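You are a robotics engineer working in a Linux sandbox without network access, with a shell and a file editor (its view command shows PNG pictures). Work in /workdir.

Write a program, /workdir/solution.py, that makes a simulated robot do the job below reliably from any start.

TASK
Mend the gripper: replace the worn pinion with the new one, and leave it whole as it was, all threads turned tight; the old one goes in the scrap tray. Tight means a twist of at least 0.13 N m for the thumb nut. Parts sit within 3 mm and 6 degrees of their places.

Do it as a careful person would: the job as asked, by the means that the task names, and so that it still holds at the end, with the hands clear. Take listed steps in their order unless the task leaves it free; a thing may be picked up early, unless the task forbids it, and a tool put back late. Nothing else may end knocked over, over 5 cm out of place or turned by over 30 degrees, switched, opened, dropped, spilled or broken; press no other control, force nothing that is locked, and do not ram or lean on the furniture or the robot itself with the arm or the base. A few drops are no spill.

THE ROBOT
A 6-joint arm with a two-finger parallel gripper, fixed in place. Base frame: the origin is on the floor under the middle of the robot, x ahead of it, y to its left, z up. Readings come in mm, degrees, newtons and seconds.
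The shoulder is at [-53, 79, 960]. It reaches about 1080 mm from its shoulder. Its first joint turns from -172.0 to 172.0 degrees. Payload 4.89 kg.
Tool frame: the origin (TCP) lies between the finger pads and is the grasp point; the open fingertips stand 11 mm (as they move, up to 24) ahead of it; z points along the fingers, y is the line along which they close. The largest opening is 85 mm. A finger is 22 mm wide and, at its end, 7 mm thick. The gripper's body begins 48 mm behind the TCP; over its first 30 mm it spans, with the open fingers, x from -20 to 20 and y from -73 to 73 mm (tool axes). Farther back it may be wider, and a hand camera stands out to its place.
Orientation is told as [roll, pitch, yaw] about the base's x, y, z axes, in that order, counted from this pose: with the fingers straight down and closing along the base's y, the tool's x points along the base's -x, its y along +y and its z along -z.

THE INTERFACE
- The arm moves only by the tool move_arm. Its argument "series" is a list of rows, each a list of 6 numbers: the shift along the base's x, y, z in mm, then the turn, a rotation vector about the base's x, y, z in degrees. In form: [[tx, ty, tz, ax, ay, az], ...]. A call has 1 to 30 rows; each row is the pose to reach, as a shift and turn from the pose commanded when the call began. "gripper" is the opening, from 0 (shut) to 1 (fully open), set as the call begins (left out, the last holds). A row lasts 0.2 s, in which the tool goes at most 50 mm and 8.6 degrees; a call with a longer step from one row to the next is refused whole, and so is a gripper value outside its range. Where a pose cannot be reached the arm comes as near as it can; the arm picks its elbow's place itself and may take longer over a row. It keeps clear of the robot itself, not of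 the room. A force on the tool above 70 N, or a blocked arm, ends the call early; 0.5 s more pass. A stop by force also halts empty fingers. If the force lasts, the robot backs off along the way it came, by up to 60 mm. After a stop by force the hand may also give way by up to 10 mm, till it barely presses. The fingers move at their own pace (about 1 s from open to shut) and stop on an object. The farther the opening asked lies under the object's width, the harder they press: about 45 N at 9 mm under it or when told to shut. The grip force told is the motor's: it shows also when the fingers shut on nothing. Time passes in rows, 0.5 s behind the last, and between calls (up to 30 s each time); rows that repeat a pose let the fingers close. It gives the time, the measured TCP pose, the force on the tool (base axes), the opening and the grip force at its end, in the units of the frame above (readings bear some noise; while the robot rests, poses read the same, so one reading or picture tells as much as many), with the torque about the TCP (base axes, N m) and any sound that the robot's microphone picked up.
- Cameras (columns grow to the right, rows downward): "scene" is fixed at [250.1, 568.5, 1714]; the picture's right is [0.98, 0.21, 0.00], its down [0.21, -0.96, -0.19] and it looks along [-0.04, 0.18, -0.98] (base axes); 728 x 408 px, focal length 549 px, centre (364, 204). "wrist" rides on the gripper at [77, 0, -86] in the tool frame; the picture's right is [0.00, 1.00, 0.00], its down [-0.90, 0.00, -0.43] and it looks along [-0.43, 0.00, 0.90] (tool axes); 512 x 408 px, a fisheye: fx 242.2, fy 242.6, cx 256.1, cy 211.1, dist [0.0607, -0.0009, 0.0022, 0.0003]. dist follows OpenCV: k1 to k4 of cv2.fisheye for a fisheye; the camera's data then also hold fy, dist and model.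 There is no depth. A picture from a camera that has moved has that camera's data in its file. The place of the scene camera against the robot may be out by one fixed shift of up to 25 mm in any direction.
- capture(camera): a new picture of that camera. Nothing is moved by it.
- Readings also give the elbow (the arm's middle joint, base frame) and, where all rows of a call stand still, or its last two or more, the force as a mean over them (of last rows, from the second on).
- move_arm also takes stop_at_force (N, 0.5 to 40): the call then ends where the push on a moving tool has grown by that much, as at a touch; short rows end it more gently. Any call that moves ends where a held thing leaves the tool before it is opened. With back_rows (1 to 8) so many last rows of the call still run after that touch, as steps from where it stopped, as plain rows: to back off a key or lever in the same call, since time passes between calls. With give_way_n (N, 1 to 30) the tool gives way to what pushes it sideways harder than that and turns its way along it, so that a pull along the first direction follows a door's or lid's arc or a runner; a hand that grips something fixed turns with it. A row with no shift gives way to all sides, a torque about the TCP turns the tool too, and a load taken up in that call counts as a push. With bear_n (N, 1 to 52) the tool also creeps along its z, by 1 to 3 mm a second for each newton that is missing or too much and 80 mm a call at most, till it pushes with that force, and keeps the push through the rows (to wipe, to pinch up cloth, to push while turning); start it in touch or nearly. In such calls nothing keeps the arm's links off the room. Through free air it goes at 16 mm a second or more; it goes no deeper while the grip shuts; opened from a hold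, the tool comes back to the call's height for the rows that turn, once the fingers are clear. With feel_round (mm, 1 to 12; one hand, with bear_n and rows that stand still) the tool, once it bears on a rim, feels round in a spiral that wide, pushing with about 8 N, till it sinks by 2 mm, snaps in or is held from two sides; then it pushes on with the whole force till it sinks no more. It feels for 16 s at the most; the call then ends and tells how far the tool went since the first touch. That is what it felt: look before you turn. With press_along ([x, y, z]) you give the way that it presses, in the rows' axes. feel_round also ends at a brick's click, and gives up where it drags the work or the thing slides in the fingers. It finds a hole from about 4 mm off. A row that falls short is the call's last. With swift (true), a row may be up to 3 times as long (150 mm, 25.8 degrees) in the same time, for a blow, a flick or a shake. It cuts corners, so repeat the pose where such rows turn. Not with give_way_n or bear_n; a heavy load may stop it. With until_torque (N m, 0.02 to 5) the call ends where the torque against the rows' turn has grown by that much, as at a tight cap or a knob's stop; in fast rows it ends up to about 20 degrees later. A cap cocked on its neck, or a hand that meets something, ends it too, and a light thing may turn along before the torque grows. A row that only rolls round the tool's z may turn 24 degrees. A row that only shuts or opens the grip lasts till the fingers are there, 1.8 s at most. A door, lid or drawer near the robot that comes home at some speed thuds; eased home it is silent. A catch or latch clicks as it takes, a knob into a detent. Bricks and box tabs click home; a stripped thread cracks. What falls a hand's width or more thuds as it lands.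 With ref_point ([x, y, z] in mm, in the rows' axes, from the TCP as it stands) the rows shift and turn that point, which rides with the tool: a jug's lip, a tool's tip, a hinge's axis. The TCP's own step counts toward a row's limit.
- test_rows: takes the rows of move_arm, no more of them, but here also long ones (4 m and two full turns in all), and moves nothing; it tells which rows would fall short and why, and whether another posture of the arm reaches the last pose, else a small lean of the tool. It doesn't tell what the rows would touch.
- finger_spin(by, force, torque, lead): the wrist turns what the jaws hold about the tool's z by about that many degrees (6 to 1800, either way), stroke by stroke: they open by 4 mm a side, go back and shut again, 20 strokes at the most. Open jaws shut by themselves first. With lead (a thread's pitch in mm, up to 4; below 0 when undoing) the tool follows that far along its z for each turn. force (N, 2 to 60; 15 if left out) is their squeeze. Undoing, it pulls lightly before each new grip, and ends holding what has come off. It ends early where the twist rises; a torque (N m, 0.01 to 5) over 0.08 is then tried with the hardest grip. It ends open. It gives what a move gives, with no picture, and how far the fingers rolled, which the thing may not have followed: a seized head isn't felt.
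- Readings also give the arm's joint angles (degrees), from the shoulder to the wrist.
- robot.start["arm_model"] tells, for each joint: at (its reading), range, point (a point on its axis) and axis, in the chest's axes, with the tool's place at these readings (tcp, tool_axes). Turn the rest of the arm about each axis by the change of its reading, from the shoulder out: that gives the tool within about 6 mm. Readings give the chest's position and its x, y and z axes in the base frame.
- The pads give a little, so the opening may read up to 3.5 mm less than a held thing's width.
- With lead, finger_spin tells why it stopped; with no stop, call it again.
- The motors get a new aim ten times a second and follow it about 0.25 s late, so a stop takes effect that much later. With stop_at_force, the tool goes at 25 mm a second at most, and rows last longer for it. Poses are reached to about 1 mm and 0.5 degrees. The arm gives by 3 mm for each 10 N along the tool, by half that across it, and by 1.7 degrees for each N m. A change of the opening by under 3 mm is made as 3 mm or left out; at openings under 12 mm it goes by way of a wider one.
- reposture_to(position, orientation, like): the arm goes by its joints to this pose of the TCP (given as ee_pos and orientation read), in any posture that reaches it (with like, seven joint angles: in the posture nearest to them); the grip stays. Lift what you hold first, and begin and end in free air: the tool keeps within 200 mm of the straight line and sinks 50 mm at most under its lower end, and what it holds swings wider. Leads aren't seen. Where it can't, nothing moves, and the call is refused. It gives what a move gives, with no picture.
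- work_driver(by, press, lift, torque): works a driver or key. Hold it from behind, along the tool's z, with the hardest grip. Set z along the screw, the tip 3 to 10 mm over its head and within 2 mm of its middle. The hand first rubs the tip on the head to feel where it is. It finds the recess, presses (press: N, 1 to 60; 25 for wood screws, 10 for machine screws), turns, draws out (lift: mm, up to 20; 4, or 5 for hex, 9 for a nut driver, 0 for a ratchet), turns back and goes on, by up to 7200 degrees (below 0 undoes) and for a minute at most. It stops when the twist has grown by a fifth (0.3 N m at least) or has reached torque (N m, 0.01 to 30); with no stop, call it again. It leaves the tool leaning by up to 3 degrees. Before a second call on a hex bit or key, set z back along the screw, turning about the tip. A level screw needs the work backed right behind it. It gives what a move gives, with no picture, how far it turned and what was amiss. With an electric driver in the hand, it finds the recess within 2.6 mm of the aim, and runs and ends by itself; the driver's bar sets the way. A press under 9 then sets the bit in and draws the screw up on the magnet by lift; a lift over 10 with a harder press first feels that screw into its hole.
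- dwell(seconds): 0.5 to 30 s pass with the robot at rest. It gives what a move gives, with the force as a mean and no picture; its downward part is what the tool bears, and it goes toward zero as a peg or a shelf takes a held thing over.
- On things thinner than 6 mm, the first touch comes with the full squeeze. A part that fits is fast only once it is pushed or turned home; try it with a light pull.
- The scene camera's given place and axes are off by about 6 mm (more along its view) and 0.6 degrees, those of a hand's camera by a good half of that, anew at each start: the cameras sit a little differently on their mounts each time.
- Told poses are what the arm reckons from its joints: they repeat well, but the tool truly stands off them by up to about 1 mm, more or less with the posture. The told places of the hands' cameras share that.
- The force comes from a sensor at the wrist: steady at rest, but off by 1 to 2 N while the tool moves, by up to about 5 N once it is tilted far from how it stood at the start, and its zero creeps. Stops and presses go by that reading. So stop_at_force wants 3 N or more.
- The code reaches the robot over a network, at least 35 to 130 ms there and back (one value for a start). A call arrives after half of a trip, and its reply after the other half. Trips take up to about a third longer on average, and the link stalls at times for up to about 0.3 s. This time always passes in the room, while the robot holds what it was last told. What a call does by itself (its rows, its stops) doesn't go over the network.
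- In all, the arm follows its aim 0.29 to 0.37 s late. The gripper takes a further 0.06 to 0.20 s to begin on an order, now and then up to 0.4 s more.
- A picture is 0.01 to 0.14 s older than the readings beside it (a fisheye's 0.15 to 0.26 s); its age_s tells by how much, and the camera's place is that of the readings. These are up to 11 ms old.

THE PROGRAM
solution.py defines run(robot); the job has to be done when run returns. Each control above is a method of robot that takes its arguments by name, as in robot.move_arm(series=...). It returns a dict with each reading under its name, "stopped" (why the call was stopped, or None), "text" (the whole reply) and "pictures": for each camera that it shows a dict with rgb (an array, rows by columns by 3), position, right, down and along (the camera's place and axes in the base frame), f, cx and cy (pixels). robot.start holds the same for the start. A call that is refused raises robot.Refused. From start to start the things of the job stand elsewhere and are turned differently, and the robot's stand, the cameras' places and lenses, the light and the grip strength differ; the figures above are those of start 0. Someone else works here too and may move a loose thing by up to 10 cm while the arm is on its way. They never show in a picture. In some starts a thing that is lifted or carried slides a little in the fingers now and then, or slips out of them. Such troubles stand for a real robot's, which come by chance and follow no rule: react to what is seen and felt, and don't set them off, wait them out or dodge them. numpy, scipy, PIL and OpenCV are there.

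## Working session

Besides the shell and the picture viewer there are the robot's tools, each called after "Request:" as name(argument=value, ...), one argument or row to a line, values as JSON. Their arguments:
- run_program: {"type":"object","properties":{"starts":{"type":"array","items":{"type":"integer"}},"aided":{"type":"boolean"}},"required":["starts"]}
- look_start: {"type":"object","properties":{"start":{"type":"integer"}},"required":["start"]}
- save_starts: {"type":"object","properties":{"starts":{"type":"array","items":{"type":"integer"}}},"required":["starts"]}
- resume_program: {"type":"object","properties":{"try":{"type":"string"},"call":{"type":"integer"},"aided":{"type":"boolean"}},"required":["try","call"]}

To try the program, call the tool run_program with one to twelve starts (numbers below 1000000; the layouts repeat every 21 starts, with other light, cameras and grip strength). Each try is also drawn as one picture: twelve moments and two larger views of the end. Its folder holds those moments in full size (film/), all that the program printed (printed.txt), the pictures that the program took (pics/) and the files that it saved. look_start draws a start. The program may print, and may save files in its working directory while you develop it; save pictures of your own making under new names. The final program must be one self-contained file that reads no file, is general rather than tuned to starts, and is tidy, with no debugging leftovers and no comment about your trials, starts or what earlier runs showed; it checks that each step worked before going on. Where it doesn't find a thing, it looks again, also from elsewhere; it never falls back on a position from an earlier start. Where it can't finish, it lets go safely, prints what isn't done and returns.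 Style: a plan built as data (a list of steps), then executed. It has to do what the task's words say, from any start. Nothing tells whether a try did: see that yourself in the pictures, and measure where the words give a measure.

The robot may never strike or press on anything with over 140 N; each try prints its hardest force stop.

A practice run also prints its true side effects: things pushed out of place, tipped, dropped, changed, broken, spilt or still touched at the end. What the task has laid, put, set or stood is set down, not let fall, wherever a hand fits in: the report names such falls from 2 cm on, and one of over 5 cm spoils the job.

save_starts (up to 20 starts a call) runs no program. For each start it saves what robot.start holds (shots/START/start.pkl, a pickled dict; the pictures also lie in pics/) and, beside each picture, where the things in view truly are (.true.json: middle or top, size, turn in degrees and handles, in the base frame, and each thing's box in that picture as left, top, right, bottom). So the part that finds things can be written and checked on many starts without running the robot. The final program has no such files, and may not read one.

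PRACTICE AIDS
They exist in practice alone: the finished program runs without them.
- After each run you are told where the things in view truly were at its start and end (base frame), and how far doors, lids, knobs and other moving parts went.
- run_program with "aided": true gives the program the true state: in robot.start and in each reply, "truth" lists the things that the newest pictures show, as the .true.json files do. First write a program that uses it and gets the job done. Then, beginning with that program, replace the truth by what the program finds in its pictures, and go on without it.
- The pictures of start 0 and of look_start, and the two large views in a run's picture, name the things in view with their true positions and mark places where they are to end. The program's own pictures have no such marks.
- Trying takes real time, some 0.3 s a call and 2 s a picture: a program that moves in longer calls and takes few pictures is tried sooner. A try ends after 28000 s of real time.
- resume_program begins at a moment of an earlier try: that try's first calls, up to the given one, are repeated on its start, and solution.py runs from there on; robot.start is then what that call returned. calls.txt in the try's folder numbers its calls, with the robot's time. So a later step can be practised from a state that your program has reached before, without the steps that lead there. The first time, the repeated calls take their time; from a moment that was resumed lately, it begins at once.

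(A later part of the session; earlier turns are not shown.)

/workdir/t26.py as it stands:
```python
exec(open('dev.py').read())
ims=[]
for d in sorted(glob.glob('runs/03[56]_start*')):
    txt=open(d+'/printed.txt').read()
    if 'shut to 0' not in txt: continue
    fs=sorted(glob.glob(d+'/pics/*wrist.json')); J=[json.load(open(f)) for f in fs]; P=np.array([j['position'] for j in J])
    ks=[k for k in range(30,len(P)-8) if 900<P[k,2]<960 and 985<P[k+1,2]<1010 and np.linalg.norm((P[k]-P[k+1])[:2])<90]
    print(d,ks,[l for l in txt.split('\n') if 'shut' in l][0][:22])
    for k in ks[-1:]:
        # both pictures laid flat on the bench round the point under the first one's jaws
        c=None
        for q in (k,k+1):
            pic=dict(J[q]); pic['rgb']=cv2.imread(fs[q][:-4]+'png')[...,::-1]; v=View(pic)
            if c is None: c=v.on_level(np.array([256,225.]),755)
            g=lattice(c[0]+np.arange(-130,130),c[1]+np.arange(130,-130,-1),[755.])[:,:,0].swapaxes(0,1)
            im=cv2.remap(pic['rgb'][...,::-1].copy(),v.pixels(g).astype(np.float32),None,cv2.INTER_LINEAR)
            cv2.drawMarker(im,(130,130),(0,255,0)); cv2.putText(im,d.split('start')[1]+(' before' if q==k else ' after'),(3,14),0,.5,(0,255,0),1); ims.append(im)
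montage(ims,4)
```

View /workdir/tmp/v.png

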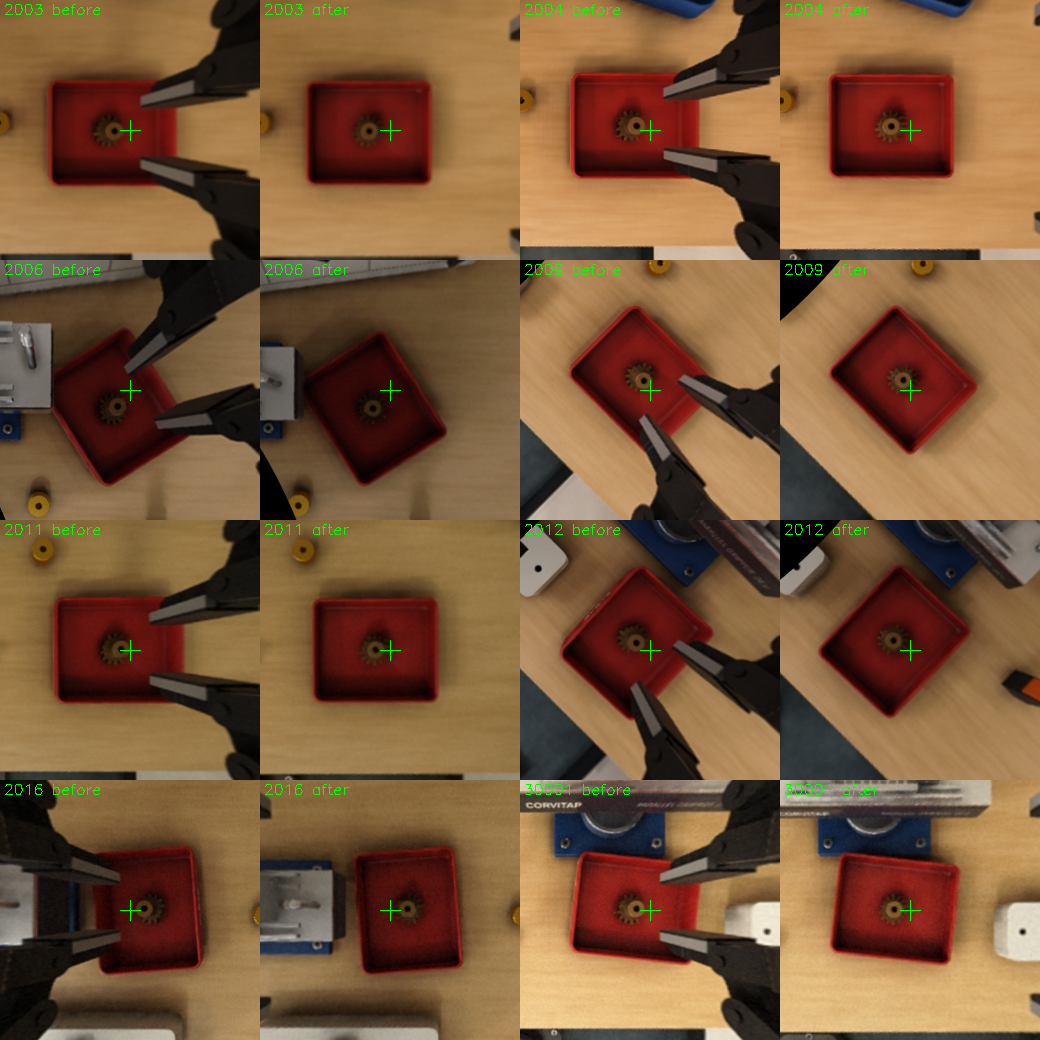

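```bash
cd /workdir && sed -i -e 's/ks=\[k for k in range(30,len(P)-8) if .*/ks=[k for k in range(39,len(P)-6) if 890<P[k,2]<975 and P[k+1,2]>975 and np.linalg.norm((P[k]-P[k+1])[:2])<120 and P[k-1,2]>0]/' -e "s/print(d,ks,/print(d,ks,P[37:-4,2].round().astype(int),/" t26.py && python3 t26.py
```

```text
runs/035_start2003 [] [ 931  996  999  950  876  910  940  931  861  984  949  950  948  878 1018  922  852  987  922  852  988  924  854  994  924  855  994] put_in cover: the jaws
runs/035_start2004 [] [ 931  995  999  932  862  984  949  878 1018  922  922  922  851  987  922  852  988  925  855  994  924  854  993] screw_on left nut: the
runs/035_start2006 [] [ 931  995  999  931  862  984  948  949  948  879 1017  922  853  988  922  922  852  987  924  854  993  924  855  994] put_in cover: the jaws
runs/035_start2009 [] [ 928  994  999  931  931  930  860  984  947  877 1016  921  850  986  921  851  987  924  853  993  924  853  992] put_in new pinion: the
runs/035_start2011 [44] [ 996  989  990 1007  937  996  900  930  995 1000  930  861  983  949  879 1018  922  922  921  852  987  922  852  988  925  855  994  902  934  925  855  994  924  854  994] screw_on left nut: the
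runs/036_start2012 [] [ 932  996 1000  933  863  986  950  950  949  880 1019  924  853  988  924  854  989  925  855  993  904  934  925  855  994  925  856  994] put_in cover: the jaws
runs/036_start2016 [] [ 930  995 1001  931  861  984  948  878 1017  922  853  988  922  921  922  851  987  924  854  993  924  854  992] screw_on right nut: th
runs/036_start30001 [] [ 930  994  998  930  861  984  947  878 1015  920  850  986  921  921  921  851  987  923  854  993  912  853  992] screw_on right nut: th
```

View /workdir/tmp/v.png

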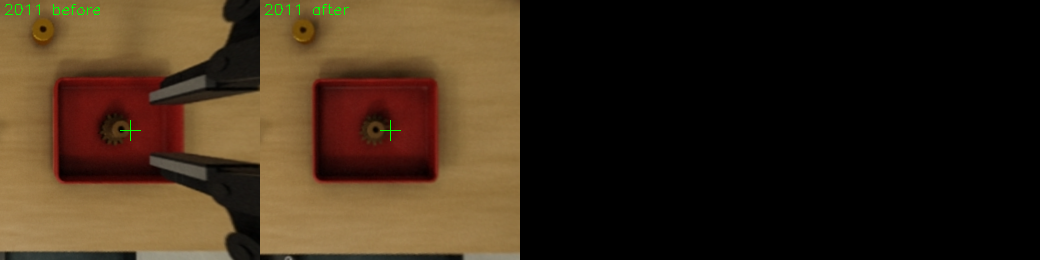

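```bash
cd /workdir && sed -i -e 's/ks=\[k for k in range(39.*/ks=[k for k in range(39,len(P)-6) if np.ptp(P[k:k+3,2])<4 and 900<P[k,2]<960]/' -e "s/P\[37:-4,2\].round().astype(int),//" t26.py && python3 t26.py
```

```text
runs/035_start2003 [47] put_in cover: the jaws
runs/035_start2004 [46] screw_on left nut: the
runs/035_start2006 [43] put_in cover: the jaws
runs/035_start2009 [40] put_in new pinion: the
runs/035_start2011 [53] screw_on left nut: the
runs/036_start2012 [43] put_in cover: the jaws
runs/036_start2016 [49] screw_on right nut: th
runs/036_start30001 [49] screw_on right nut: th
```

View /workdir/tmp/v.png

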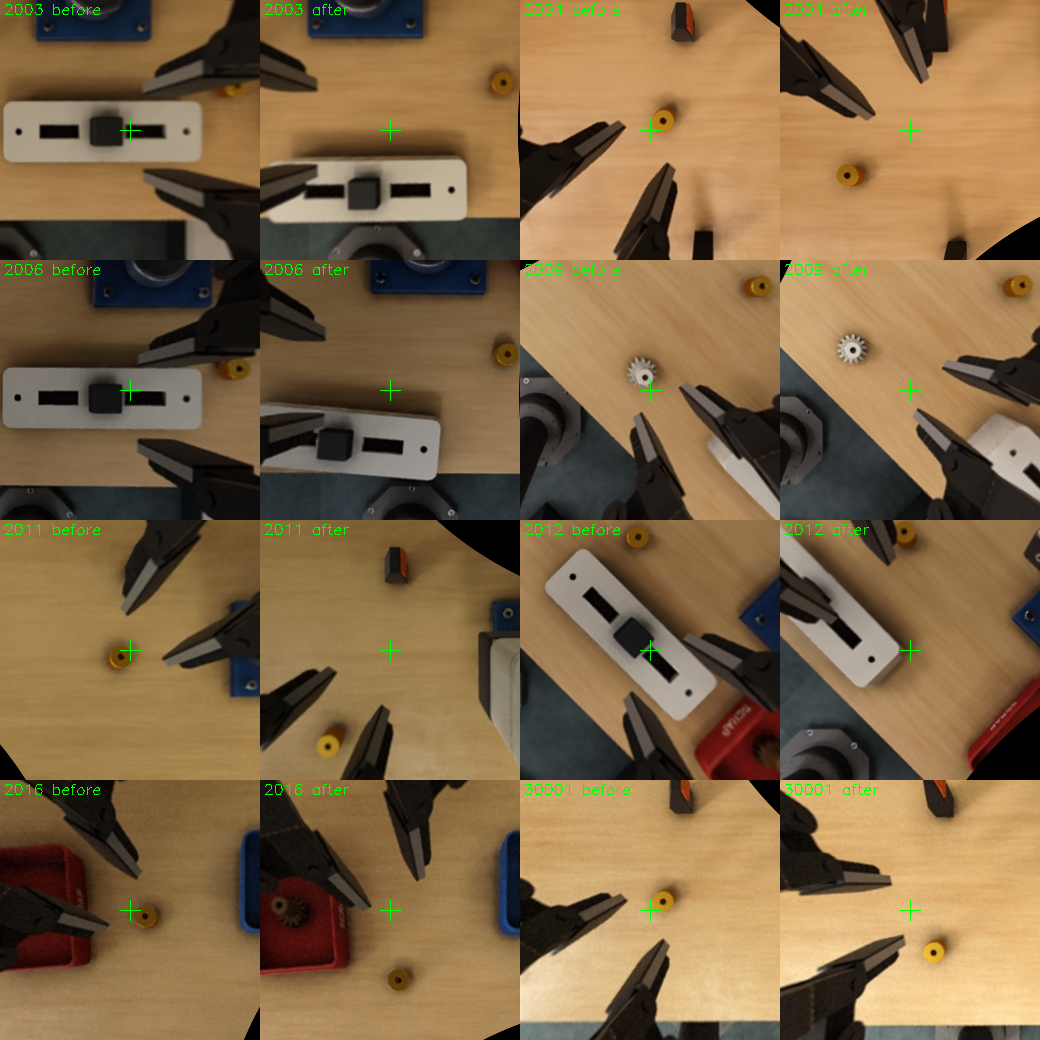

